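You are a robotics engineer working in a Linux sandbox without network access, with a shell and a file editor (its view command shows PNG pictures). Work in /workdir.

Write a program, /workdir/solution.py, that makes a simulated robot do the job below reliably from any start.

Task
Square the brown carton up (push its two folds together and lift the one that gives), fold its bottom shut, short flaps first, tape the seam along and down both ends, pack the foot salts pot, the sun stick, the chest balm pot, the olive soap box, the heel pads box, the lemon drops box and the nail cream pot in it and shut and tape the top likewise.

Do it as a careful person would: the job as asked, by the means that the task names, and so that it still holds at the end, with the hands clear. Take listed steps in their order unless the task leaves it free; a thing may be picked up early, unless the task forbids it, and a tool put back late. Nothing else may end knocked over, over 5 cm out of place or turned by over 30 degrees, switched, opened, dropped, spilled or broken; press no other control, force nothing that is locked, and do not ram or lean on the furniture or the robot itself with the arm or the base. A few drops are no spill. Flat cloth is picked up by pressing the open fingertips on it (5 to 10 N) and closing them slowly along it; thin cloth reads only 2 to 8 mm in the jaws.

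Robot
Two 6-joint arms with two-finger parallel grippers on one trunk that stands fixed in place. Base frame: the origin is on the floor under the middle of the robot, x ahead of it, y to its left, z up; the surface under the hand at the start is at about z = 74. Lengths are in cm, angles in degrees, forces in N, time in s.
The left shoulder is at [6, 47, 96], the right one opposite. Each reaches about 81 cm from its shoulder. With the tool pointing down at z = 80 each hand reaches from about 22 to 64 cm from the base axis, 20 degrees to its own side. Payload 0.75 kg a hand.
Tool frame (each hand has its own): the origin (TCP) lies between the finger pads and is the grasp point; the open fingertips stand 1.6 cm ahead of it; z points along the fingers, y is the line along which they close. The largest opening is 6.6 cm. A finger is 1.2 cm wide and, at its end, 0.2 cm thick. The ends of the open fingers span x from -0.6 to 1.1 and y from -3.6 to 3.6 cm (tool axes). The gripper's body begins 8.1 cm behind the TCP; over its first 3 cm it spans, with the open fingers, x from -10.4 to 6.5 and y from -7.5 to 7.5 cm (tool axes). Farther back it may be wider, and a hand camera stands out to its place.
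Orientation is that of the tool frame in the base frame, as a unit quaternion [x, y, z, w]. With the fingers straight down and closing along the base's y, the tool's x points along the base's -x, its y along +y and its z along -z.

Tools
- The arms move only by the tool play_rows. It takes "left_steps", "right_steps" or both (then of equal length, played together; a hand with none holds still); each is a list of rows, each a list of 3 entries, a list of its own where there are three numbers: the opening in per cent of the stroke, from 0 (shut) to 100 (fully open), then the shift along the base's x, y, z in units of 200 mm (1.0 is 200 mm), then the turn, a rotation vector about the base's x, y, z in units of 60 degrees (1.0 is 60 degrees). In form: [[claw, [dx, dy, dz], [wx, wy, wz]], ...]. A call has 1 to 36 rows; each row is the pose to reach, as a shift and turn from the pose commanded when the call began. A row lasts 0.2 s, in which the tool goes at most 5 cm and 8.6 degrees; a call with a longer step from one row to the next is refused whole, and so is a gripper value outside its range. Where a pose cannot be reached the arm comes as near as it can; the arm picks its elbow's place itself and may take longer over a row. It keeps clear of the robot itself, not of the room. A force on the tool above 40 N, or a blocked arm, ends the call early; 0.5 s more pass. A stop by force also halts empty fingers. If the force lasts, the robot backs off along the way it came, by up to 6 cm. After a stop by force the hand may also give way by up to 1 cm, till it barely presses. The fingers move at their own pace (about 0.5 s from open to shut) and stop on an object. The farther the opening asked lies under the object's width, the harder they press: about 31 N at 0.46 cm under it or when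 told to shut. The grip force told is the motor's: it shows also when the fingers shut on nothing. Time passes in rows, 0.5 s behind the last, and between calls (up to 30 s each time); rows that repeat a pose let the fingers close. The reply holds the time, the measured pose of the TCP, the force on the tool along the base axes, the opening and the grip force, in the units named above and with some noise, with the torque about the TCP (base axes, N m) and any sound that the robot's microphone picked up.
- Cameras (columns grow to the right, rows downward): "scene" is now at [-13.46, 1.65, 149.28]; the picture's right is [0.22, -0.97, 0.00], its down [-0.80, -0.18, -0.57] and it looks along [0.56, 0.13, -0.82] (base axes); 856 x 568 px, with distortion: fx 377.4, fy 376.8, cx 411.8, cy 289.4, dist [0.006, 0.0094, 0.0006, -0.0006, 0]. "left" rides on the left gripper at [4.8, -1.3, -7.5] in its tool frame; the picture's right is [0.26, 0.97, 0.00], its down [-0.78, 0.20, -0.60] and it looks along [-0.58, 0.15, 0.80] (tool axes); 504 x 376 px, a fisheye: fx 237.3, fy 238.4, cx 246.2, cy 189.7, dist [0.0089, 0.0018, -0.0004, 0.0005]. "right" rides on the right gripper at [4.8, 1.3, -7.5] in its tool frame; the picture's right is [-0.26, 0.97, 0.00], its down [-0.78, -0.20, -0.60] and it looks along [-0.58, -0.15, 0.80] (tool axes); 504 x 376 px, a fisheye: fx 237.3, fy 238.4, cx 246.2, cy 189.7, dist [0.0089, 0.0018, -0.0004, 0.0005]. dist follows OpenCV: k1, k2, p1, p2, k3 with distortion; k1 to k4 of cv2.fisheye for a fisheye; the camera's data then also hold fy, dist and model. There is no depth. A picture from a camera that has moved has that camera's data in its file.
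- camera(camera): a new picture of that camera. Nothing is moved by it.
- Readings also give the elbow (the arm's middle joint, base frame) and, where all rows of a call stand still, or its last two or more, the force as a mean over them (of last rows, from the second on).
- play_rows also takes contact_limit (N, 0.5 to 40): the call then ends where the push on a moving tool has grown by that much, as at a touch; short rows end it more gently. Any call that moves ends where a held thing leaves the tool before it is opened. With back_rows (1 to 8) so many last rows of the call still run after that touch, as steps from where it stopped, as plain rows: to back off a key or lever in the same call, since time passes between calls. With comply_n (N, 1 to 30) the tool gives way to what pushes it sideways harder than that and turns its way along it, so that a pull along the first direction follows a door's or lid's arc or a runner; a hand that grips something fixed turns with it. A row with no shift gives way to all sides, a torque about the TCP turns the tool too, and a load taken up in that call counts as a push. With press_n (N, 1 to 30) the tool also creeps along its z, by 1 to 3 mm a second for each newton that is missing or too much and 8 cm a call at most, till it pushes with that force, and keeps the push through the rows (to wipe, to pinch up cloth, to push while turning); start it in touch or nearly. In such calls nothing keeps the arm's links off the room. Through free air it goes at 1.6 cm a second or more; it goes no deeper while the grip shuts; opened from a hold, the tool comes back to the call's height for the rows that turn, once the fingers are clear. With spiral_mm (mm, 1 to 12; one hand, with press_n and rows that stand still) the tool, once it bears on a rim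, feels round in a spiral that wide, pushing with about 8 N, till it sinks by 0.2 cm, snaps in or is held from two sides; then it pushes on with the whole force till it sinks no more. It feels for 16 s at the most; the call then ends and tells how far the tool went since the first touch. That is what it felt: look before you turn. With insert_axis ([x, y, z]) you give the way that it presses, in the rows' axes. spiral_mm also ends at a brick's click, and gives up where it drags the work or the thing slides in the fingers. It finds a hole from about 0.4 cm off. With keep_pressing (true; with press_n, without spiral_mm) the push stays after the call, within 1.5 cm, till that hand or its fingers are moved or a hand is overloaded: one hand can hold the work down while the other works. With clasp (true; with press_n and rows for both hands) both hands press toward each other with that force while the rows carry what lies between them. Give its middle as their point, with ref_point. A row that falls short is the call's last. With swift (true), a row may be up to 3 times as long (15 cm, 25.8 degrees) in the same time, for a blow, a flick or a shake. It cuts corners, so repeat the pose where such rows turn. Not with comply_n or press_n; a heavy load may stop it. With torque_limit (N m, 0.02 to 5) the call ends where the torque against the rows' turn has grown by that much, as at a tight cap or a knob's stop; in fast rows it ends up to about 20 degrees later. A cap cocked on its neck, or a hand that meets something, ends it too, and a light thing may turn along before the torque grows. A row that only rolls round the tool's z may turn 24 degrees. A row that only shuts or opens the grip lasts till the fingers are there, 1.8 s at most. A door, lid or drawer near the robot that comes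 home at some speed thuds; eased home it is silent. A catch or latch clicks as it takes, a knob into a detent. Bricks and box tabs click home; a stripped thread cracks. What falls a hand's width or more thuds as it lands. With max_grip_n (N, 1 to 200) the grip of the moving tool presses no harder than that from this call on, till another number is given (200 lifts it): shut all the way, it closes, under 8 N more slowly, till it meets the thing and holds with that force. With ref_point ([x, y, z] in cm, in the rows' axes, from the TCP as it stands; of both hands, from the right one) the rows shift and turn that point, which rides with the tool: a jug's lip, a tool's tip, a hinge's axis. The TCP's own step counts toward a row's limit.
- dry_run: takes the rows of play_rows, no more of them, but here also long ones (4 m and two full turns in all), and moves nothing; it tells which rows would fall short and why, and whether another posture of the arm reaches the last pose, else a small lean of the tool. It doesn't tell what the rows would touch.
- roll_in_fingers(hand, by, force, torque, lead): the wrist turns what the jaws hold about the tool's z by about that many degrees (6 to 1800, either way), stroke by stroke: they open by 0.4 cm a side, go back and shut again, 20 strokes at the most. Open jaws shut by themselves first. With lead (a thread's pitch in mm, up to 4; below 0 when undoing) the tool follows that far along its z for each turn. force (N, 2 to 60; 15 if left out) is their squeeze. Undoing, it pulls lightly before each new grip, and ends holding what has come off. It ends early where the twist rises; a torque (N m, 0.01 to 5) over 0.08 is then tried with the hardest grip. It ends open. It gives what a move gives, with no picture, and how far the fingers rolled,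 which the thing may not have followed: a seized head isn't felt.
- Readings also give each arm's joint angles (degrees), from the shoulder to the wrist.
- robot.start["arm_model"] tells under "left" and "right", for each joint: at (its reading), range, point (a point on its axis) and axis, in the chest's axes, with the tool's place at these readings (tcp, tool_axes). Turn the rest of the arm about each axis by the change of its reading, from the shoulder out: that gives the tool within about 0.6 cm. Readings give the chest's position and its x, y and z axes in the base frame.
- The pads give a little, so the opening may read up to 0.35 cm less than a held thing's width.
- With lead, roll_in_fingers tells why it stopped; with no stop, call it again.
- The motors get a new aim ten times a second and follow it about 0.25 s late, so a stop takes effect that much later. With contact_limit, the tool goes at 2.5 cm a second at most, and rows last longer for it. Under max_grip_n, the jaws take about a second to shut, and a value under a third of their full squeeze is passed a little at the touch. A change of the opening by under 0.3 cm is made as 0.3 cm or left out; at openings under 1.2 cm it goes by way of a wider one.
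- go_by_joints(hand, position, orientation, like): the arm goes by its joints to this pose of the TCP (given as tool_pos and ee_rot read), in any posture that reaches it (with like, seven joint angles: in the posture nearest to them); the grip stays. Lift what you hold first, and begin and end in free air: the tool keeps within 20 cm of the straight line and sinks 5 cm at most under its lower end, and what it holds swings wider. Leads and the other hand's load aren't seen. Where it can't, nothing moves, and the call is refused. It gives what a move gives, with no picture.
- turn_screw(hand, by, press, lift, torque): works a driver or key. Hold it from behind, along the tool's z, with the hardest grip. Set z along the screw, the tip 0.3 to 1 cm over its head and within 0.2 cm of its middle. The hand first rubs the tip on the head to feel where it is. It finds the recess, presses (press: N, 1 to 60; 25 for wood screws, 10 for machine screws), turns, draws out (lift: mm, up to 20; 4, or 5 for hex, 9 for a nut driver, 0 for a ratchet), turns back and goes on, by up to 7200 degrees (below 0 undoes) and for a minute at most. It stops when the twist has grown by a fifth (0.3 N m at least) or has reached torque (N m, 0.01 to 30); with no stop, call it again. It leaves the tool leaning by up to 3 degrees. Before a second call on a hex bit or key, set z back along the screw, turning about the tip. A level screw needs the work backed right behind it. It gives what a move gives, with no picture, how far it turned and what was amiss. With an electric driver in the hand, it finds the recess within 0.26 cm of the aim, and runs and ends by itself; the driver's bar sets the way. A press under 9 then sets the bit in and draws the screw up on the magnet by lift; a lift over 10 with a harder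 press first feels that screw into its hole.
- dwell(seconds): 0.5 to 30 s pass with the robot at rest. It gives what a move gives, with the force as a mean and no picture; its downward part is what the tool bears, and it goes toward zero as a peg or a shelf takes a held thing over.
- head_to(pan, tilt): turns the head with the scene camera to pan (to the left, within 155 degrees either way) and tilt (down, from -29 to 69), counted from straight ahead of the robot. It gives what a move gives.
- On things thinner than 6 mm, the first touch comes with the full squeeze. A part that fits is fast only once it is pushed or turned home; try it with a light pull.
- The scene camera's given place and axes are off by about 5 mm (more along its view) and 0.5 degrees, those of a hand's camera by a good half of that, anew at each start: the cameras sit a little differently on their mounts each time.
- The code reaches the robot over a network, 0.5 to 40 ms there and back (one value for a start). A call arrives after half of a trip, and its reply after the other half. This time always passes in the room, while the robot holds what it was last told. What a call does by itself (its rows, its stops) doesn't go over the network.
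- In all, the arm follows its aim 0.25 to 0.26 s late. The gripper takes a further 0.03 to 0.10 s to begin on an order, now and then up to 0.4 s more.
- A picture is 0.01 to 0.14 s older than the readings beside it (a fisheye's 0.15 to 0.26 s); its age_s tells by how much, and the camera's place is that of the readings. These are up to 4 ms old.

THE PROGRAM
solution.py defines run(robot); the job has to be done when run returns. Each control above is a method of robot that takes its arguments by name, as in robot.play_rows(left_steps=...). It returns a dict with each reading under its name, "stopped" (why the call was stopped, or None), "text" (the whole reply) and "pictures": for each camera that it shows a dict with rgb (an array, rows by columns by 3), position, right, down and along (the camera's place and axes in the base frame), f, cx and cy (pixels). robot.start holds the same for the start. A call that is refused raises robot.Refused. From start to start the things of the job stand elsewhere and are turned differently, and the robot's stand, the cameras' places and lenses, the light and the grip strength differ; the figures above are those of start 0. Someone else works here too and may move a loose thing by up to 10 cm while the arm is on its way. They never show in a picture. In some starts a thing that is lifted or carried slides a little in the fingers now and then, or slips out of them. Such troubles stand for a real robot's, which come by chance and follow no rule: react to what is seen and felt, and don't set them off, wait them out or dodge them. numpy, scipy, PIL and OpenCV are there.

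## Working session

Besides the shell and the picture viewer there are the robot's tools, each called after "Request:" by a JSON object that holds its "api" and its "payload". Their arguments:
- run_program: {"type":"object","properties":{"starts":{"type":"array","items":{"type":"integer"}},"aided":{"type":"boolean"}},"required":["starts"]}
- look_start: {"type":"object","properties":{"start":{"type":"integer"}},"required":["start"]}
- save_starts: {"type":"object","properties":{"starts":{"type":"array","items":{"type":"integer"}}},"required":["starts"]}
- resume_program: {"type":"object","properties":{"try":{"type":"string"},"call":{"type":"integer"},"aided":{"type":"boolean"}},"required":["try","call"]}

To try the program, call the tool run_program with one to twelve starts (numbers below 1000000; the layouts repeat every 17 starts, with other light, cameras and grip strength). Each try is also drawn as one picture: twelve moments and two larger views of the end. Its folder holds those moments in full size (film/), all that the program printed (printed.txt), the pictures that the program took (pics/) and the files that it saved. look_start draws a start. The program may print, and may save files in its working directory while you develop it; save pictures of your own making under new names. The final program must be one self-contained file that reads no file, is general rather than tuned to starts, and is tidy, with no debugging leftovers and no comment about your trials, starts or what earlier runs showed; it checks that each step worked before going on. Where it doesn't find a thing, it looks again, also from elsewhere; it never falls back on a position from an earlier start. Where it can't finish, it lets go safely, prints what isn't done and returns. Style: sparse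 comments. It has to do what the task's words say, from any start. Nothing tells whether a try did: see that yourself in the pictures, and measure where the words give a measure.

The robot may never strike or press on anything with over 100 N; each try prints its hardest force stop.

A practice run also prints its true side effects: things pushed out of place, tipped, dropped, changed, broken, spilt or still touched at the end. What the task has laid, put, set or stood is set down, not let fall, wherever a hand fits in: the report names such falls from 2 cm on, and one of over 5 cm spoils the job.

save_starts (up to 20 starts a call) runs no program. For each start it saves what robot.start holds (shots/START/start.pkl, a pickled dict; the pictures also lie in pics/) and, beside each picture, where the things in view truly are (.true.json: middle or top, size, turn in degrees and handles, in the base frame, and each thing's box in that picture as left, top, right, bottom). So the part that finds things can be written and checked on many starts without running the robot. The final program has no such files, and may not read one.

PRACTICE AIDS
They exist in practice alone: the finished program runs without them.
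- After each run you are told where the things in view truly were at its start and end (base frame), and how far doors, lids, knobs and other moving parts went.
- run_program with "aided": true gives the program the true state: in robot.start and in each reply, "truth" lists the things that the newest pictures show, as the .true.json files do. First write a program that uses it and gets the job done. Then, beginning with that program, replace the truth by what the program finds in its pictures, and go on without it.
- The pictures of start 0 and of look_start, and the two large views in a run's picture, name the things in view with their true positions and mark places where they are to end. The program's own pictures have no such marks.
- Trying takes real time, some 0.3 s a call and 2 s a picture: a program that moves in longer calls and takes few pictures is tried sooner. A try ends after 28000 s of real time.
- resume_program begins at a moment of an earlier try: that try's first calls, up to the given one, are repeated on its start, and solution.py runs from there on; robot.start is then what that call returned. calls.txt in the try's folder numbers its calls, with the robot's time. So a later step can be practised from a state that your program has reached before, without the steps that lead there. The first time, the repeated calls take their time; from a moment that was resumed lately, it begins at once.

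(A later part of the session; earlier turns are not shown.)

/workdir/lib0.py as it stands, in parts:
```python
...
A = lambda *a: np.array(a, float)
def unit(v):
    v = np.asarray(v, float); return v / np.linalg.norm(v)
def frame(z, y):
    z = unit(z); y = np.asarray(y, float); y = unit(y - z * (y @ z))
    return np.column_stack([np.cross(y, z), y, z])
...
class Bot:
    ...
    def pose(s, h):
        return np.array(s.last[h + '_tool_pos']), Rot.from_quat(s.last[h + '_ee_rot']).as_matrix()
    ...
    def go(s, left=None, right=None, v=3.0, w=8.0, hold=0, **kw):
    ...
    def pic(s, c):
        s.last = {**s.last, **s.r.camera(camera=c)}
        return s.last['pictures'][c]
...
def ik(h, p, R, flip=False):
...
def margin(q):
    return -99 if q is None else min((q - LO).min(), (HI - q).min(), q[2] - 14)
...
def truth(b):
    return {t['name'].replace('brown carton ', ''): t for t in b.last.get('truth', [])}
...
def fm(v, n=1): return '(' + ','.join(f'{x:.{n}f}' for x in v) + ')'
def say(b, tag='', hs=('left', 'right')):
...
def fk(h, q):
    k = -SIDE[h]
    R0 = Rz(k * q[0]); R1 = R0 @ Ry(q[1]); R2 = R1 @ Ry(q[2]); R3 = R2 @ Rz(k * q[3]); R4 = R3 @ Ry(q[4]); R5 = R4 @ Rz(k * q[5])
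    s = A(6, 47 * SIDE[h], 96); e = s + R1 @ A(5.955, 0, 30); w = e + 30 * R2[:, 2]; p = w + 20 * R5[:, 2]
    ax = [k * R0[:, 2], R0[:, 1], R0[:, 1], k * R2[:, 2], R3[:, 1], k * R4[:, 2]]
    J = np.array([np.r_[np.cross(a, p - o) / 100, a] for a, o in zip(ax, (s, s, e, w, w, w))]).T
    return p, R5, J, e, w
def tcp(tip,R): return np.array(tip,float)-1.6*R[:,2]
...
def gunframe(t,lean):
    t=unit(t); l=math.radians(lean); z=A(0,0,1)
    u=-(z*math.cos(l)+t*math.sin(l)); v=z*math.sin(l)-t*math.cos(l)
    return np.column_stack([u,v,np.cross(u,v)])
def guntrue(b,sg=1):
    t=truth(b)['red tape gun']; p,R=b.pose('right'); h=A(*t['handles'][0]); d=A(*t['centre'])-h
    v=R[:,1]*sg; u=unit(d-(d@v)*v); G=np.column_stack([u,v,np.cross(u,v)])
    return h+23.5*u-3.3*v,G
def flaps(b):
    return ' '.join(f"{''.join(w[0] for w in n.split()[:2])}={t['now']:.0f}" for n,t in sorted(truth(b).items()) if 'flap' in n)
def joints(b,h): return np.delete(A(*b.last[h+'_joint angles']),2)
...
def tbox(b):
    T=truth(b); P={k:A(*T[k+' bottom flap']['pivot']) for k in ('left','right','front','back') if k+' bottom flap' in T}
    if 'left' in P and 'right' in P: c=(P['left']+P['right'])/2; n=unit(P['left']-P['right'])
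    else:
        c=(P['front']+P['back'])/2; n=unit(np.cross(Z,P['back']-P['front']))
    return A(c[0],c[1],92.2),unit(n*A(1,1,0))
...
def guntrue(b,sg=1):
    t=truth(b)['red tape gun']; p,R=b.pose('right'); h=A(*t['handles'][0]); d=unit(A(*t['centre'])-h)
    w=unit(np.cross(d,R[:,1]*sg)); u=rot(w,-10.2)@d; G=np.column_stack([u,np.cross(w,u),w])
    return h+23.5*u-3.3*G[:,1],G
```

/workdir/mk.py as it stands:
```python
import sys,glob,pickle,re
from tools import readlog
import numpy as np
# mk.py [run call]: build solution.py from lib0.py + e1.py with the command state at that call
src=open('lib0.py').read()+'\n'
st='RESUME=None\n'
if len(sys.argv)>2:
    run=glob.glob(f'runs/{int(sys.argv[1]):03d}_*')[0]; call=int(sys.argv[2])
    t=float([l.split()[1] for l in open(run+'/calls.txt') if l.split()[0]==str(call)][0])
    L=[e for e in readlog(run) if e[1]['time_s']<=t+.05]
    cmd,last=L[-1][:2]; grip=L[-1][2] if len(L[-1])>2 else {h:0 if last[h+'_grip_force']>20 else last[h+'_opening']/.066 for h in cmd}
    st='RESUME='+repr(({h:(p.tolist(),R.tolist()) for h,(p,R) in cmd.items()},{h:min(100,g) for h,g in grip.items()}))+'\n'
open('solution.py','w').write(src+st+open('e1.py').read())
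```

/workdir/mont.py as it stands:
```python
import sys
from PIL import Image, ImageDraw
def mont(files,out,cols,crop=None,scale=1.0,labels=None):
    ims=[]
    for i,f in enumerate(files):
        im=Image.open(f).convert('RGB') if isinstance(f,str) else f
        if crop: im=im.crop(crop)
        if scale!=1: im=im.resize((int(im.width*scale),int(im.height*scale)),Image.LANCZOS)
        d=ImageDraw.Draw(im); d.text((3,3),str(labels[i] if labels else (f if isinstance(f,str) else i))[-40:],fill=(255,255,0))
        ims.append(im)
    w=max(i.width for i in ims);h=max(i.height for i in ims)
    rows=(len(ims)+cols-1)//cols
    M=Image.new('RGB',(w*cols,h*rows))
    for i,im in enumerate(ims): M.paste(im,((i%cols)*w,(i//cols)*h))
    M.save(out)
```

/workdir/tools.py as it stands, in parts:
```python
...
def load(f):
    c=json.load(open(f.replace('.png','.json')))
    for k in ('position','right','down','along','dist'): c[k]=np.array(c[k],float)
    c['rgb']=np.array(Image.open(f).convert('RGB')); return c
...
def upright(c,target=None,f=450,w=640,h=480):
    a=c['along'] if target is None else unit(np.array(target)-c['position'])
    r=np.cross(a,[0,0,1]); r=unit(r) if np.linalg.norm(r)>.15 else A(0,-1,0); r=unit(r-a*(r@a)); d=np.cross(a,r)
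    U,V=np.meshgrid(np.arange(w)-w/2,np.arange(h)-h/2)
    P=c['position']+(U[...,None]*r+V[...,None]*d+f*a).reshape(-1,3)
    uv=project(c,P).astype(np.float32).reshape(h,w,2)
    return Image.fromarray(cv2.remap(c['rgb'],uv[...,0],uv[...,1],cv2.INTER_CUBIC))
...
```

Request:
{"api": "resume_program", "payload": {"try": "040_start3", "call": 191, "aided": true}}

```text
start 3: the program ran to its end; ended at 382 s after 26 calls; force stops 0; side effects: pk gun is still touched; picture: runs/041_start3/film.png
truly, at the start (base frame, cm): foot salts pot middle [63.8, 16.5, 77.7], turned -75.0 degrees; brown carton inside top [36.1, 1.3, 82.7], turned -88.0 degrees; sun stick middle [45.9, -31.3, 78.8], turned -70.0 degrees; chest balm pot middle [45.6, 22.1, 77.0], turned -33.0 degrees; olive soap box middle [37.2, 29.0, 78.6], turned -160.0 degrees; heel pads box middle [58.2, -21.8, 78.4], turned 118.0 degrees; lemon drops box middle [31.8, -27.7, 77.9], turned 34.0 degrees; nail cream pot middle [31.4, 22.3, 77.4], turned 12.0 degrees; brown carton back bottom flap middle [32.2, -13.8, 76.0], turned to 0.0 degrees (shut 90.0, open 0.0); brown carton back wall middle [41.1, -13.5, 76.0], turned to 178.0 degrees (shut 90.0, open 0.0); packing board middle [40.8, -6.1, 74.4], turned -88.0 degrees; brown carton front bottom flap middle [31.7, 1.2, 75.1], turned to 0.0 degrees (shut 90.0, open 0.0); brown carton back top flap middle [50.0, -13.3, 76.0], turned to 0.0 degrees (shut 90.0, open 0.0); brown carton left bottom flap middle [32.0, 4.7, 75.7], turned to 0.0 degrees (shut 90.0, open 0.0); brown carton left wall middle [40.5, 4.9, 75.7], turned to 2.0 degrees (shut 90.0, open 0.0); brown carton front top flap middle [49.5, 1.7, 75.1], turned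 to 0.0 degrees (shut 90.0, open 0.0)
truly, at the end (base frame, cm): brown carton middle [33.7, -15.5, 87.5], turned -37.0 degrees; foot salts pot middle [63.8, 16.5, 77.7], turned -75.0 degrees; sun stick middle [46.0, -32.1, 78.8], turned -70.0 degrees; chest balm pot middle [46.4, 21.0, 77.0], turned -30.0 degrees; olive soap box middle [37.5, 28.2, 78.6], turned -160.0 degrees; heel pads box middle [58.3, -22.6, 78.4], turned 118.0 degrees; lemon drops box middle [32.0, -28.7, 77.9], turned 32.0 degrees; nail cream pot middle [31.7, 21.5, 77.4], turned 11.0 degrees; red tape gun middle [19.4, -0.2, 102.9], turned -89.0 degrees; brown carton left bottom flap middle [32.4, -4.9, 92.4], turned to 87.1 degrees (shut 90.0, open 0.0); brown carton left wall middle [29.3, -2.7, 87.5], turned to 89.9 degrees (shut 90.0, open 0.0); brown carton left top flap middle [29.4, -2.7, 79.0], turned to 1.4 degrees (shut 90.0, open 0.0); brown carton front bottom flap middle [35.5, -13.1, 94.9], turned to 52.3 degrees (shut 90.0, open 0.0); brown carton back bottom flap middle [41.1, -5.6, 94.9], turned to 52.3 degrees (shut 90.0, open 0.0); brown carton back wall middle [42.8, -3.2, 87.5], turned to 90.1 degrees (shut 90.0, open 0.0); brown carton back top flap middle [42.6, -3.5, 78.7], turned to 6.4 degrees (shut 90.0, open 0.0)
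truly, parts that move: brown carton back bottom flap turns from 90 (shut) to 0 (open) degrees: 0 at the start, 0 to 90.3 on the way, 52.3 at the end; brown carton back wall turns from 90 (shut) to 0 (open) degrees: 178 at the start, 90.1 to 178 on the way, 90.1 at the end; brown carton front bottom flap turns from 90 (shut) to 0 (open) degrees: 0 at the start, 0 to 90.3 on the way, 52.3 at the end; brown carton back top flap turns from 90 (shut) to 0 (open) degrees: 0 at the start, 0 to 6.4 on the way, 6.4 at the end; brown carton left bottom flap turns from 90 (shut) to 0 (open) degrees: 0 at the start, 0 to 90 on the way, 87.1 at the end; brown carton left wall turns from 90 (shut) to 0 (open) degrees: 2 at the start, 2 to 89.9 on the way, 89.9 at the end; brown carton front top flap turns from 90 (shut) to 0 (open) degrees: 0 at the start, 0 to 0 on the way, 0 at the end; brown carton right bottom flap turns from 90 (shut) to 0 (open) degrees: 90 at the start, 87.1 to 90 on the way, 87.1 at the end
[start] t352.6 l:d(-0.2,-0.6,2.9) F(-3,4,18) o0.0 r:d(0.3,0.1,-0.3) F(6,6,6) o2.5 | a=87 bb=90 fb=90 lb=90 rb=90 C[32.4, -16.4, 87.5] y-33.0 t90
    roller [-5.51 -1.04  1.81] u [-0.52 -0.13 -0.84] ['red tape gun']
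[3] t355.4 l:d(-0.2,-0.6,2.9) F(-2,4,19) o0.0 r:d(0.0,-0.2,-0.5) F(-2,-6,-2) o2.0 | a=87 bb=90 fb=87 lb=90 rb=90 C[32.4, -16.4, 87.5] y-33.0 t90 heard:snap
    roller [ 2.86 -5.29  2.21] u [-0.36 -0.37 -0.86] ['red tape gun']
[off] t358.4 l:d(-0.1,-0.3,-0.2) F(1,-8,-4) o0.0 r:d(0.0,-0.2,-0.5) F(-1,-4,-1) o2.0 | a=87 bb=53 fb=86 lb=90 C[32.5, -16.2, 87.5] y-33.0 t90 heard:rip
    roller [ 2.93 -5.11  2.12] u [-0.36 -0.36 -0.86] ['red tape gun']
[ 43.09  31.06 119.93 134.98  83.29   5.98]
STOP stopped in row 20 (left hand): the arm was blocked (arm near the robot's body); the comman
[look] t362.9 l:d(0.0,0.0,0.0) F(-0,1,0) o6.6 r:d(0.0,0.0,0.0) F(-1,-1,-0) o2.0 | a=87 bb=53 fb=85 lb=90 rb=89 C[32.5, -16.2, 87.5] y-33.0 t90
    roller [ 2.8  -5.31  2.28] u [-0.36 -0.37 -0.85] ['red tape gun']
[13] t368.9 l:d(0.0,-0.1,0.0) F(-0,-0,-1) o6.6 r:d(-0.1,-0.1,-0.3) F(-1,-9,-4) o2.0 | a=87 bb=53 fb=72 lb=89 rb=89 C[29.8, -14.2, 89.6] y-33.0 t90
    roller [13.46 -5.88  2.73] u [-0.47 -0.4  -0.79] ['red tape gun']
[corner] t372.9 l:d(0.1,-0.1,0.0) F(0,-0,0) o6.6 r:d(-0.2,0.1,0.9) F(-0,2,6) o2.0 | a=87 bb=53 fb=79 rb=89 C[28.8, -14.0, 89.7] y-35.0 t90
    roller [15.68 -6.9   1.6 ] u [-0.62 -0.46 -0.64] ['red tape gun']
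[down] t375.1 l:d(0.1,-0.1,0.0) F(-0,-0,-0) o6.6 r:d(-0.3,-0.1,0.0) F(0,-0,-1) o2.0 | a=88 bb=53 fb=53 lb=89 C[31.3, -15.5, 87.5] y-35.0 t90
    roller [16.29 -8.59 -2.43] u [-0.55 -0.55 -0.63] ['red tape gun']
[tilt] t378.6 l:d(0.0,-0.2,0.0) F(1,-2,-1) o6.6 r:d(-0.2,0.3,-1.2) F(0,13,-4) o2.0 | a=90 bb=52 fb=52 rb=87 C[33.7, -15.5, 87.5] y-37.0 t90
    roller [14.04 -8.82 -2.49] u [-0.36 -0.57 -0.73] ['red tape gun']
[away] t381.8 l:d(0.0,-0.2,0.0) F(1,-1,-1) o6.6 r:d(0.1,-0.3,-0.5) F(1,-10,-6) o2.0 | a=90 bb=52 fb=52 lb=87 C[33.7, -15.5, 87.5] y-37.0 t90
    roller [19.68 -8.81 -2.03] u [-0.35 -0.56 -0.75] ['red tape gun']
```

```bash
cd /workdir && python3 - <<'EOF'
from tools import *
fs=sorted(glob.glob('runs/041_start3/pics/*scene.png'),key=lambda s:int(s.split('/')[-1].split('_')[0]))
print(len(fs))
fs=[fs[i] for i in (-9,-8,-7,-5,-3,-1)]
mont([upright(load(x),[38,-10,96],f=900,w=480,h=400) for x in fs],'v/a.png',3)
EOF
```

```text
10
```

View /workdir/v/a.png

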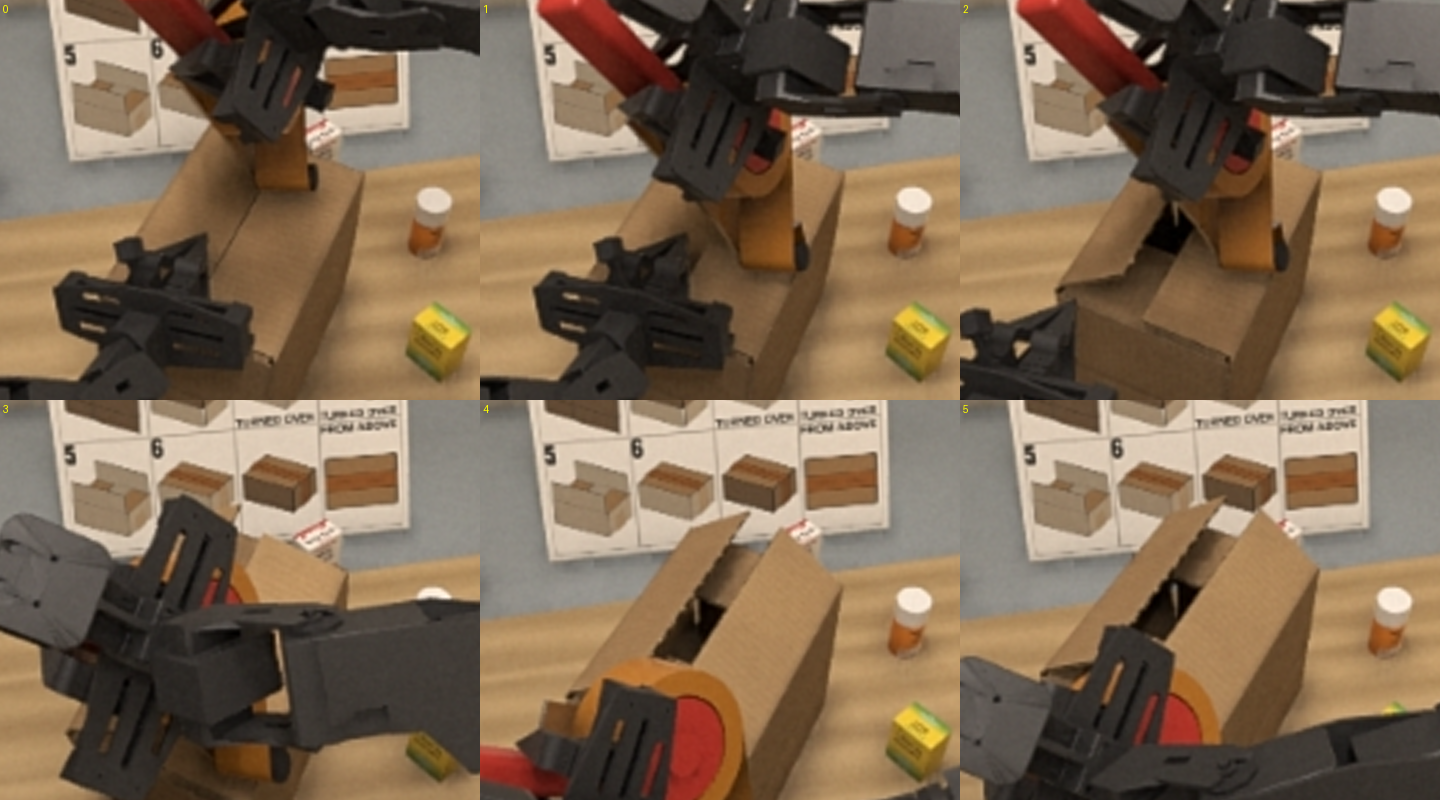

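```bash
cd /workdir && cat >> lib0.py <<'EOF'
def ikn(h,p,R,q0):
    best=None
    for f in (0,1):
        q=ik(h,p,R,f)
        if q is None or margin(q)<=0: continue
        d=np.abs(q-q0).max()+(100 if margin(q)<10 else 0)
        if best is None or d<best[0]: best=(d,q)
    assert best,(h,p,ik(h,p,R))
    return best[1]
def jway(b,h,*poses,step=5):
    q=ikn(h,*b.cmd[h],joints(b,h)); out=[]
    for p,R,g in poses:
        q1=ikn(h,p,R,q); m=max(1,math.ceil(np.abs(q1-q).max()/step))
        out+=[(*fk(h,q+(q1-q)*i/m)[:2],g) for i in range(1,m+1)]; q=q1
    return out
def diag(c,n,s,q,up,az=50,sig=19):
    m=np.cross(n,Z); a=math.radians(az); g=math.radians(sig); d=-n*math.cos(a)-m*math.sin(a)
    R=frame(d*math.cos(g)-Z*math.sin(g),np.cross(d,Z))
    return (tcp(c+s*n+q*m+up*Z,R),R,0)
EOF
cat > e1.py <<'EOF'
def run(robot):
    b=Bot(robot); b.pic('scene')
    o,G=guntrue(b,-1); p,R=b.pose('right'); po,Ro=G.T@(p-o),G.T@R; print(po,Ro)
    b.go(left=[(b.cmd['left'][0]+12*Z,None,None)],v=1); b.last={**b.last,**robot.head_to(pan=-8,tilt=48)}; b.pic('scene')
    c,n=tbox(b); m=np.cross(n,Z)
    D=lambda *a: diag(c,n,*a); print(D(0,0,0)[1][:,0])
    b.go(left=jway(b,'left',D(2,-3,9)),v=4); print(joints(b,'left'),ik('left',*D(2,-3,9)[:2],1))
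    b.go(left=[D(2,-3,5),D(2.5,-2,2),D(2.5,-2,-1.5)],v=.7,hold=3); b.pic('scene'); b.pic('left'); say(b,'hold')
    c,n=tbox(b); m=np.cross(n,Z); B=np.column_stack([n,m,Z]); print(c,n)
    bias=np.zeros(3)
    def T(s,dz,l): G=gunframe(n,l); return (c+B@(A(s,0,dz)+bias)+G@po,G@Ro,0)
    def rep(tag,cam=0):
        b.pic('scene'); r=None
        if 'red tape gun' in truth(b):
            o,G=guntrue(b,-1); r=(o-c)@B; u=G[:,0]@B
            print(tag,'roller',fm(r),f'lean {math.degrees(math.atan2(-u[0],-u[2])):.0f} side {math.degrees(u[1]):.0f}',end=' ')
        print('d',fm((b.pose('right')[0]-b.cmd['right'][0])@B),'F',fm(A(*b.last['right_ft_force'])@B,0),b.last['right_opening'],flaps(b),b.last.pop('heard',''))
        if cam: b.pic('left')
        return r
    def mv(*pts,**k): b.go(right=[T(*p) for p in pts],v=.5,w=4,hold=2); return rep(pts[-1],**k)
    b.go(right=jway(b,'right',T(-19,4,0))+[T(-16,-6,0)],v=3)
    r=mv((-16,-4.5,0)); bias+=A(-16,0,-4.5)-r
    r=mv((-14,-4.5,0)); bias+=A(-14,0,-4.5)-r; print('bias',bias)
    mv((-11.8,-4.5,0))
    r=mv((-11.8,-1,0)); bias[1]-=r[1]; bias[2]+=-1-r[2]
    mv((-11.8,1.2,0)); mv((-11.5,2.2,15),(-10.5,2,30),cam=1); mv((-9.5,1,45),cam=1)
    for s in (-7,-4.5,-2):
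        r=mv((s,.8,45),cam=1)
        if r is not None: bias[1]-=.6*r[1]
EOF
python3 mk.py 37 169
```

```text
(no output)
```

Request:
{"api": "resume_program", "payload": {"try": "037_start3", "call": 169, "aided": true}}

```text
start 3: the program ran to its end; ended at 365 s after 34 calls; force stops 0; side effects: pk carton front bottom is still touched; pk gun is still touched; pk carton back bottom is still touched; picture: runs/042_start3/film.png
truly, at the start (base frame, cm): foot salts pot middle [63.8, 16.5, 77.7], turned -75.0 degrees; brown carton inside top [36.1, 1.3, 82.7], turned -88.0 degrees; sun stick middle [45.9, -31.3, 78.8], turned -70.0 degrees; chest balm pot middle [45.6, 22.1, 77.0], turned -33.0 degrees; olive soap box middle [37.2, 29.0, 78.6], turned -160.0 degrees; heel pads box middle [58.2, -21.8, 78.4], turned 118.0 degrees; lemon drops box middle [31.8, -27.7, 77.9], turned 34.0 degrees; nail cream pot middle [31.4, 22.3, 77.4], turned 12.0 degrees; brown carton back bottom flap middle [32.2, -13.8, 76.0], turned to 0.0 degrees (shut 90.0, open 0.0); brown carton back wall middle [41.1, -13.5, 76.0], turned to 178.0 degrees (shut 90.0, open 0.0); packing board middle [40.8, -6.1, 74.4], turned -88.0 degrees; brown carton front bottom flap middle [31.7, 1.2, 75.1], turned to 0.0 degrees (shut 90.0, open 0.0); brown carton back top flap middle [50.0, -13.3, 76.0], turned to 0.0 degrees (shut 90.0, open 0.0); brown carton left bottom flap middle [32.0, 4.7, 75.7], turned to 0.0 degrees (shut 90.0, open 0.0); brown carton left wall middle [40.5, 4.9, 75.7], turned to 2.0 degrees (shut 90.0, open 0.0); brown carton front top flap middle [49.5, 1.7, 75.1], turned to 0.0 degrees (shut 90.0, open 0.0)
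truly, at the end (base frame, cm): brown carton middle [33.1, -15.7, 87.5], turned -32.0 degrees; foot salts pot middle [63.8, 16.5, 77.7], turned -75.0 degrees; chest balm pot middle [46.4, 21.0, 77.0], turned -30.0 degrees; olive soap box middle [37.5, 28.2, 78.6], turned -160.0 degrees; heel pads box middle [58.3, -22.6, 78.4], turned 118.0 degrees; lemon drops box middle [32.0, -28.7, 77.9], turned 32.0 degrees; nail cream pot middle [31.7, 21.5, 77.4], turned 11.0 degrees; brown carton front bottom flap middle [35.1, -12.5, 92.9], turned to 85.3 degrees (shut 90.0, open 0.0); brown carton left bottom flap middle [31.1, -5.6, 92.2], turned to 89.7 degrees (shut 90.0, open 0.0); brown carton back bottom flap middle [39.8, -6.3, 92.6], turned to 90.0 degrees (shut 90.0, open 0.0); red tape gun middle [33.2, -7.4, 108.5], turned -31.0 degrees; brown carton right bottom flap middle [43.8, -13.1, 92.2], turned to 89.7 degrees (shut 90.0, open 0.0); brown carton back wall middle [41.8, -3.0, 87.5], turned to 92.6 degrees (shut 90.0, open 0.0); brown carton left wall middle [28.0, -3.4, 87.5], turned to 87.4 degrees (shut 90.0, open 0.0); brown carton front top flap middle [33.2, -15.6, 78.7], turned to 2.1 degrees (shut 90.0, open 0.0); brown carton left top flap middle [28.0, -3.4, 79.0], turned to 0.0 degrees (shut 90.0, open 0.0)
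truly, parts that move: brown carton back bottom flap turns from 90 (shut) to 0 (open) degrees: 0 at the start, 0 to 90.3 on the way, 90 at the end; brown carton back wall turns from 90 (shut) to 0 (open) degrees: 178 at the start, 92.5 to 178 on the way, 92.6 at the end; brown carton front bottom flap turns from 90 (shut) to 0 (open) degrees: 0 at the start, 0 to 85.3 on the way, 85.3 at the end; brown carton back top flap turns from 90 (shut) to 0 (open) degrees: 0 at the start, 0 to 0 on the way, 0 at the end; brown carton left bottom flap turns from 90 (shut) to 0 (open) degrees: 0 at the start, 0 to 90 on the way, 89.7 at the end; brown carton left wall turns from 90 (shut) to 0 (open) degrees: 2 at the start, 2 to 87.5 on the way, 87.4 at the end; brown carton front top flap turns from 90 (shut) to 0 (open) degrees: 0 at the start, 0 to 2.1 on the way, 2.1 at the end; brown carton right bottom flap turns from 90 (shut) to 0 (open) degrees: 90 at the start, 88.8 to 90 on the way, 89.7 at the end
[-19.02   3.35  -1.22] [[ 0.82  0.    0.57]
 [ 0.   -1.    0.  ]
 [ 0.57  0.   -0.82]]
[ 0.05 -0.32  0.95]
[  56.2   25.4   89.1  -83.2  -24.6 -104.6] [  55.96   24.75   89.91  -81.85  -24.65 -107.94]
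[hold] t332.1 l:d(0.0,-0.4,3.1) F(-3,3,19) o0.0 r:d(-0.3,0.0,-1.0) F(3,-0,-7) o2.2 | a=87 bb=90 fb=85 lb=90 rb=90 C[33.1, -15.7, 87.5] y-32.0 t90
[37.4  -9.35 92.2 ] [-0.85  0.53  0.  ]
(-16, -4.5, 0) roller (-15.5,-0.6,-7.7) lean -1 side -2 d (-0.0,-0.1,-3.2) F (-2,3,-10) 2.18 bb=90 fb=85 lb=90 rb=90 
(-14, -4.5, 0) roller (-14.3,-0.0,-4.6) lean -1 side -2 d (-0.2,0.0,-3.4) F (-1,3,-10) 2.18 bb=90 fb=85 lb=90 rb=90 
bias [-0.24  0.66  3.33]
(-11.8, -4.5, 0) roller (-12.8,0.2,-3.8) lean 1 side -2 d (-0.6,0.0,-2.5) F (-8,9,-4) 2.18 bb=90 fb=85 lb=90 rb=90 
(-11.8, -1, 0) roller (-13.0,0.1,-0.8) lean 1 side -2 d (-0.7,0.1,-3.0) F (-2,2,-10) 2.18 bb=90 fb=85 lb=90 rb=90 
(-11.8, 1.2, 0) roller (-12.2,0.2,1.3) lean -0 side -2 d (-0.4,0.4,-3.0) F (-1,2,-9) 2.18 bb=90 fb=85 lb=90 rb=90 
(-10.5, 2, 30) roller (-10.6,0.9,3.1) lean 30 side -0 d (-0.1,0.4,-2.2) F (-2,13,-1) 2.18 bb=90 fb=85 lb=90 rb=90 
(-9.5, 1, 45) roller (-9.2,1.1,3.2) lean 45 side 1 d (0.1,0.2,-1.1) F (0,5,-1) 2.18 bb=90 fb=85 lb=90 rb=90 
(-7, 0.8, 45) roller (-7.0,1.2,3.1) lean 46 side 2 d (0.0,-0.0,-1.0) F (-2,-2,-3) 2.18 bb=90 fb=85 lb=90 rb=90 
(-4.5, 0.8, 45) roller (-4.3,0.4,3.0) lean 45 side 1 d (0.1,0.2,-1.1) F (-1,4,-2) 2.18 bb=90 fb=85 lb=90 rb=90 
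(-2, 0.8, 45) roller (-1.9,-0.3,2.9) lean 45 side 1 d (-0.1,-0.3,-1.3) F (-4,-6,-6) 2.18 bb=90 fb=85 lb=90 rb=90
```

```bash
cd /workdir && tail -1 runs/042_start3/calls.txt; cat > e1.py <<'EOF'
def run(robot):
    b=Bot(robot); b.pic('scene')
    po,Ro=A(-19.02,3.35,-1.22),frame([.57,0,-.82],[0,-1,0])
    c,n=A(37.4,-9.35,92.2),unit(A(-.85,.53,0)); m=np.cross(n,Z); B=np.column_stack([n,m,Z])
    bias=A(0,.2,3.3)
    def T(s,dz,l): G=gunframe(n,l); return (c+B@(A(s,0,dz)+bias)+G@po,G@Ro,0)
    def rep(tag,cam=0):
        b.pic('scene'); r=None
        if 'red tape gun' in truth(b):
            o,G=guntrue(b,-1); r=(o-c)@B; u=G[:,0]@B
            print(tag,'roller',fm(r),f'lean {math.degrees(math.atan2(-u[0],-u[2])):.0f} side {math.degrees(u[1]):.0f}',end=' ')
        print('d',fm((b.pose('right')[0]-b.cmd['right'][0])@B),'F',fm(A(*b.last['right_ft_force'])@B,0),b.last['right_opening'],flaps(b)[:11],b.last.pop('heard',''))
        if cam: b.pic('left')
        return r
    def mv(*pts,**k): b.go(right=[T(*p) for p in pts],v=.5,w=4,hold=2); return rep(pts[-1],**k)
    b.go(right=[T(-16,4,10),T(-16,-4.5,0)],v=3); mv((-14,-4.5,0))
    mv((-10.3,-4.5,0)); mv((-10.3,-2,0)); mv((-10.3,0,0),cam=1); mv((-11,1.5,5)); mv((-11,1.2,25),cam=1); mv((-10.5,0,40),cam=1)
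    for s in (-8,-5.5,-3):
        r=mv((s,-1.3,45),cam=1)
        if r is not None: bias[1]-=.6*r[1]
EOF
python3 mk.py 42 203
```

```text
203 364.8 s camera
```

Request:
{"api": "resume_program", "payload": {"try": "042_start3", "call": 203, "aided": true}}

```text
start 3: the program ran to its end; ended at 392 s after 28 calls; force stops 0; side effects: pk gun is still touched; pk carton back bottom is still touched; picture: runs/043_start3/film.png
truly, at the start (base frame, cm): foot salts pot middle [63.8, 16.5, 77.7], turned -75.0 degrees; brown carton inside top [36.1, 1.3, 82.7], turned -88.0 degrees; sun stick middle [45.9, -31.3, 78.8], turned -70.0 degrees; chest balm pot middle [45.6, 22.1, 77.0], turned -33.0 degrees; olive soap box middle [37.2, 29.0, 78.6], turned -160.0 degrees; heel pads box middle [58.2, -21.8, 78.4], turned 118.0 degrees; lemon drops box middle [31.8, -27.7, 77.9], turned 34.0 degrees; nail cream pot middle [31.4, 22.3, 77.4], turned 12.0 degrees; brown carton back bottom flap middle [32.2, -13.8, 76.0], turned to 0.0 degrees (shut 90.0, open 0.0); brown carton back wall middle [41.1, -13.5, 76.0], turned to 178.0 degrees (shut 90.0, open 0.0); packing board middle [40.8, -6.1, 74.4], turned -88.0 degrees; brown carton front bottom flap middle [31.7, 1.2, 75.1], turned to 0.0 degrees (shut 90.0, open 0.0); brown carton back top flap middle [50.0, -13.3, 76.0], turned to 0.0 degrees (shut 90.0, open 0.0); brown carton left bottom flap middle [32.0, 4.7, 75.7], turned to 0.0 degrees (shut 90.0, open 0.0); brown carton left wall middle [40.5, 4.9, 75.7], turned to 2.0 degrees (shut 90.0, open 0.0); brown carton front top flap middle [49.5, 1.7, 75.1], turned to 0.0 degrees (shut 90.0, open 0.0)
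truly, at the end (base frame, cm): brown carton middle [33.1, -15.7, 87.5], turned -32.0 degrees; foot salts pot middle [63.8, 16.5, 77.7], turned -75.0 degrees; chest balm pot middle [46.4, 21.0, 77.0], turned -30.0 degrees; olive soap box middle [37.5, 28.2, 78.6], turned -160.0 degrees; heel pads box middle [58.3, -22.7, 78.4], turned 118.0 degrees; lemon drops box middle [32.0, -28.7, 77.9], turned 32.0 degrees; nail cream pot middle [31.7, 21.5, 77.4], turned 11.0 degrees; brown carton front bottom flap middle [35.2, -12.4, 92.6], turned to 89.7 degrees (shut 90.0, open 0.0); brown carton left bottom flap middle [31.2, -5.5, 92.2], turned to 89.7 degrees (shut 90.0, open 0.0); brown carton back bottom flap middle [39.8, -6.2, 92.6], turned to 90.0 degrees (shut 90.0, open 0.0); red tape gun middle [34.0, -8.0, 107.3], turned -29.0 degrees; brown carton back wall middle [41.9, -3.0, 87.5], turned to 92.6 degrees (shut 90.0, open 0.0); brown carton left wall middle [28.0, -3.4, 87.5], turned to 87.4 degrees (shut 90.0, open 0.0); brown carton front top flap middle [33.2, -15.6, 78.7], turned to 1.7 degrees (shut 90.0, open 0.0); brown carton left top flap middle [28.0, -3.4, 79.0], turned to 0.0 degrees (shut 90.0, open 0.0); packing board middle [41.1, -6.9, 74.4], turned -88.0 degrees
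truly, parts that move: brown carton back bottom flap turns from 90 (shut) to 0 (open) degrees: 0 at the start, 0 to 90.3 on the way, 90 at the end; brown carton back wall turns from 90 (shut) to 0 (open) degrees: 178 at the start, 92.5 to 178 on the way, 92.6 at the end; brown carton front bottom flap turns from 90 (shut) to 0 (open) degrees: 0 at the start, 0 to 89.7 on the way, 89.7 at the end; brown carton back top flap turns from 90 (shut) to 0 (open) degrees: 0 at the start, 0 to 0 on the way, 0 at the end; brown carton left bottom flap turns from 90 (shut) to 0 (open) degrees: 0 at the start, 0 to 90 on the way, 89.7 at the end; brown carton left wall turns from 90 (shut) to 0 (open) degrees: 2 at the start, 2 to 87.5 on the way, 87.4 at the end; brown carton front top flap turns from 90 (shut) to 0 (open) degrees: 0 at the start, 0 to 2.1 on the way, 1.7 at the end; brown carton right bottom flap turns from 90 (shut) to 0 (open) degrees: 90 at the start, 88.8 to 90 on the way, 89.7 at the end
(-14, -4.5, 0) roller (-14.0,0.3,-3.9) lean -0 side -1 d (-0.2,0.3,-2.5) F (-9,12,-3) 2.18 bb=90 fb=85 
(-10.3, -4.5, 0) roller (-12.8,-0.2,-3.7) lean 3 side -1 d (-1.5,-0.1,-2.2) F (-12,10,-4) 2.18 bb=90 fb=85 
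(-10.3, -2, 0) roller (-12.8,-0.8,-2.0) lean 3 side -2 d (-1.5,-0.3,-3.0) F (-4,2,-11) 2.18 bb=90 fb=85 
(-10.3, 0, 0) roller (-12.7,-0.5,0.2) lean 3 side -2 d (-1.5,-0.1,-2.9) F (-4,2,-9) 2.18 bb=90 fb=85 
(-11, 1.5, 5) roller (-11.5,0.1,2.0) lean 6 side -2 d (-0.3,0.4,-2.7) F (-3,5,-5) 2.18 bb=90 fb=85 
(-11, 1.2, 25) roller (-10.8,0.6,2.3) lean 25 side 0 d (-0.0,0.5,-2.3) F (-5,12,-1) 2.18 bb=90 fb=85 
(-10.5, 0, 40) roller (-11.3,0.8,2.0) lean 42 side 1 d (-0.6,0.2,-1.7) F (-3,11,-2) 2.18 bb=90 fb=85 
(-8, -1.3, 45) roller (-8.2,1.2,2.1) lean 47 side 3 d (-0.2,-0.0,-0.3) F (-1,1,2) 2.18 bb=90 fb=88 
(-5.5, -1.3, 45) roller (-6.0,0.5,2.1) lean 48 side 3 d (-0.2,0.2,-0.4) F (-1,3,2) 2.18 bb=90 fb=89 
(-3, -1.3, 45) roller (-3.4,-0.2,1.8) lean 47 side 2 d (-0.2,-0.1,-0.6) F (-4,-6,-2) 2.18 bb=90 fb=90
```

```bash
cd /workdir && python3 - <<'EOF'
from tools import *
fs=sorted(glob.glob('runs/043_start3/pics/*left.png'),key=lambda s:int(s.split('/')[-1].split('_')[0]))
print(len(fs))
c,n=A(37.4,-9.35,92.2),unit(A(-.85,.53,0))
mont([upright(load(x),c-8*n+3*Z,f=420,w=520,h=440) for x in (fs[0],fs[2],fs[-1])],'v/a.png',3)
EOF
```

```text
7
```

View /workdir/v/a.png

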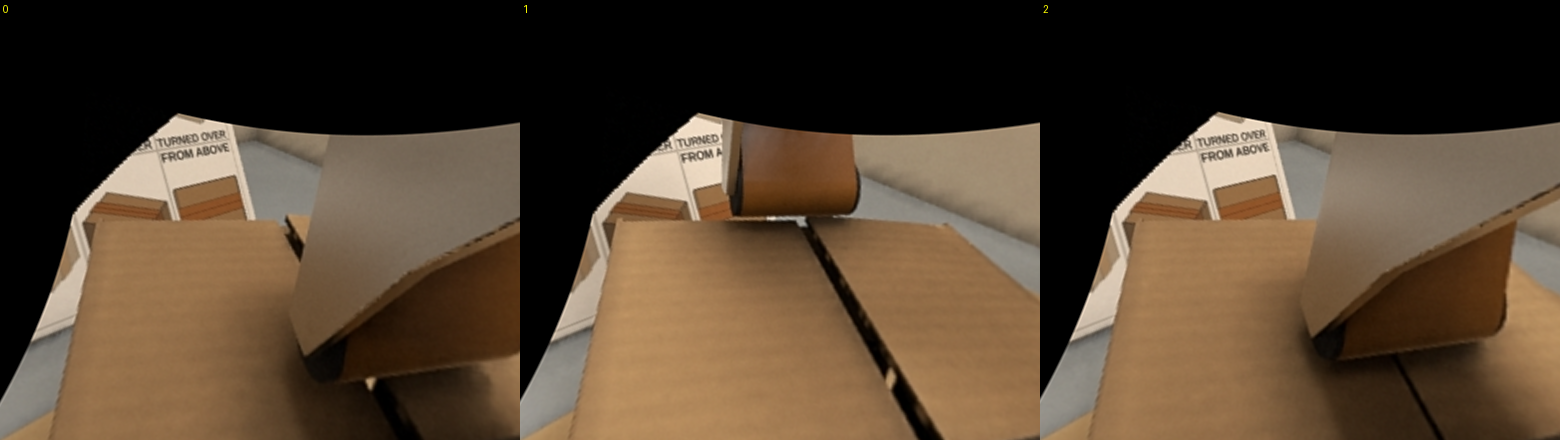

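```bash
cd /workdir && tail -1 runs/043_start3/calls.txt; python3 - <<'EOF'
s=open('e1.py').read()
i=s.index("    b.go(right=[T(-16,4,10)")
s=s[:i]+'''    b.go(right=[T(-3,3,45),T(-10,3,10)],v=2); bias[1]=0
    mv((-10,-1,10)); mv((-8.5,-1,10)); mv((-8.5,-2,10)); mv((-7,-2,10)); mv((-7,-3,10)); mv((-5.5,-3,10),cam=1); mv((-5.5,-4,10)); mv((-4,-4,10),cam=1);  mv((-2,-4,10),cam=1)
    mv((-2,4,10),cam=1)
'''
open('e1.py','w').write(s)
EOF
python3 mk.py 43 231
```

```text
231 392.3 s camera
```

Request:
{"api": "resume_program", "payload": {"try": "043_start3", "call": 231, "aided": true}}

```text
start 3: the program ran to its end; ended at 414 s after 26 calls; force stops 0; side effects: pk gun is still touched; pk carton back bottom is still touched; picture: runs/044_start3/film.png
truly, at the start (base frame, cm): foot salts pot middle [63.8, 16.5, 77.7], turned -75.0 degrees; brown carton inside top [36.1, 1.3, 82.7], turned -88.0 degrees; sun stick middle [45.9, -31.3, 78.8], turned -70.0 degrees; chest balm pot middle [45.6, 22.1, 77.0], turned -33.0 degrees; olive soap box middle [37.2, 29.0, 78.6], turned -160.0 degrees; heel pads box middle [58.2, -21.8, 78.4], turned 118.0 degrees; lemon drops box middle [31.8, -27.7, 77.9], turned 34.0 degrees; nail cream pot middle [31.4, 22.3, 77.4], turned 12.0 degrees; brown carton back bottom flap middle [32.2, -13.8, 76.0], turned to 0.0 degrees (shut 90.0, open 0.0); brown carton back wall middle [41.1, -13.5, 76.0], turned to 178.0 degrees (shut 90.0, open 0.0); packing board middle [40.8, -6.1, 74.4], turned -88.0 degrees; brown carton front bottom flap middle [31.7, 1.2, 75.1], turned to 0.0 degrees (shut 90.0, open 0.0); brown carton back top flap middle [50.0, -13.3, 76.0], turned to 0.0 degrees (shut 90.0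, open 0.0); brown carton left bottom flap middle [32.0, 4.7, 75.7], turned to 0.0 degrees (shut 90.0, open 0.0); brown carton left wall middle [40.5, 4.9, 75.7], turned to 2.0 degrees (shut 90.0, open 0.0); brown carton front top flap middle [49.5, 1.7, 75.1], turned to 0.0 degrees (shut 90.0, open 0.0)
truly, at the end (base frame, cm): brown carton middle [33.2, -15.6, 87.5], turned -32.0 degrees; foot salts pot middle [63.8, 16.5, 77.7], turned -75.0 degrees; brown carton inside top [37.3, -9.1, 92.0], turned -32.0 degrees; sun stick middle [46.0, -32.1, 78.8], turned -70.0 degrees; chest balm pot middle [46.4, 21.0, 77.0], turned -30.0 degrees; olive soap box middle [37.5, 28.2, 78.6], turned -160.0 degrees; heel pads box middle [58.3, -22.7, 78.4], turned 118.0 degrees; lemon drops box middle [32.0, -28.7, 77.9], turned 32.0 degrees; nail cream pot middle [31.7, 21.5, 77.4], turned 11.0 degrees; brown carton front bottom flap middle [35.2, -12.4, 92.6], turned to 90.2 degrees (shut 90.0, open 0.0); brown carton left bottom flap middle [31.2, -5.5, 92.2], turned to 90.0 degrees (shut 90.0, open 0.0); brown carton back bottom flap middle [39.9, -6.2, 92.6], turned to 90.3 degrees (shut 90.0, open 0.0); red tape gun middle [40.9, -11.7, 113.1], turned -48.0 degrees; brown carton back wall middle [41.9, -3.0, 87.5], turned to 92.6 degrees (shut 90.0, open 0.0); brown carton left wall middle [28.1, -3.3, 87.5], turned to 87.4 degrees (shut 90.0, open 0.0); brown carton front top flap middle [33.2, -15.6, 78.7], turned to 1.2 degrees (shut 90.0, open 0.0)
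truly, parts that move: brown carton back bottom flap turns from 90 (shut) to 0 (open) degrees: 0 at the start, 0 to 90.3 on the way, 90.3 at the end; brown carton back wall turns from 90 (shut) to 0 (open) degrees: 178 at the start, 92.6 to 178 on the way, 92.6 at the end; brown carton front bottom flap turns from 90 (shut) to 0 (open) degrees: 0 at the start, 0 to 90.3 on the way, 90.2 at the end; brown carton back top flap turns from 90 (shut) to 0 (open) degrees: 0 at the start, 0 to 0 on the way, 0 at the end; brown carton left bottom flap turns from 90 (shut) to 0 (open) degrees: 0 at the start, 0 to 90 on the way, 90 at the end; brown carton left wall turns from 90 (shut) to 0 (open) degrees: 2 at the start, 2 to 87.4 on the way, 87.4 at the end; brown carton front top flap turns from 90 (shut) to 0 (open) degrees: 0 at the start, 0 to 2.1 on the way, 1.2 at the end; brown carton right bottom flap turns from 90 (shut) to 0 (open) degrees: 89.7 at the start, 89.7 to 89.7 on the way, 89.7 at the end
(-10, -1, 10) roller (-10.0,0.6,1.8) lean 10 side 1 d (0.1,0.4,-0.4) F (-3,10,7) 2.18 bb=90 fb=90 rip
(-8.5, -1, 10) roller (-9.2,0.6,1.7) lean 11 side 1 d (-0.4,0.3,-0.5) F (-4,9,7) 2.18 bb=90 fb=90 
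(-8.5, -2, 10) roller (-9.4,0.6,1.7) lean 12 side 1 d (-0.3,0.2,0.5) F (-3,7,11) 2.18 bb=90 fb=90 
(-7, -2, 10) roller (-8.5,0.2,1.8) lean 13 side -0 d (-0.6,0.2,0.5) F (-5,7,11) 2.18 bb=90 fb=90 rip
(-7, -3, 10) roller (-8.5,0.2,1.8) lean 14 side -0 d (-0.5,0.1,1.4) F (-3,7,16) 2.18 bb=90 fb=90 
(-5.5, -3, 10) roller (-7.6,0.2,1.7) lean 15 side 0 d (-0.7,0.0,1.3) F (-6,5,14) 2.18 bb=90 fb=90 
(-5.5, -4, 10) roller (-7.6,0.3,1.7) lean 15 side 0 d (-0.7,0.1,2.3) F (-3,5,19) 2.18 bb=90 fb=90 
(-4, -4, 10) roller (-7.5,0.0,1.8) lean 19 side -0 d (-0.9,0.1,2.2) F (-4,5,17) 2.19 bb=90 fb=90 
(-2, -4, 10) roller (-6.1,-0.0,1.8) lean 20 side -0 d (-1.0,0.0,2.1) F (-4,4,17) 2.21 bb=90 fb=90 rip
(-2, 4, 10) roller (-2.1,-1.0,6.1) lean 11 side -3 d (0.1,0.0,-1.4) F (3,-9,-10) 2.18 bb=90 fb=90 rip
```

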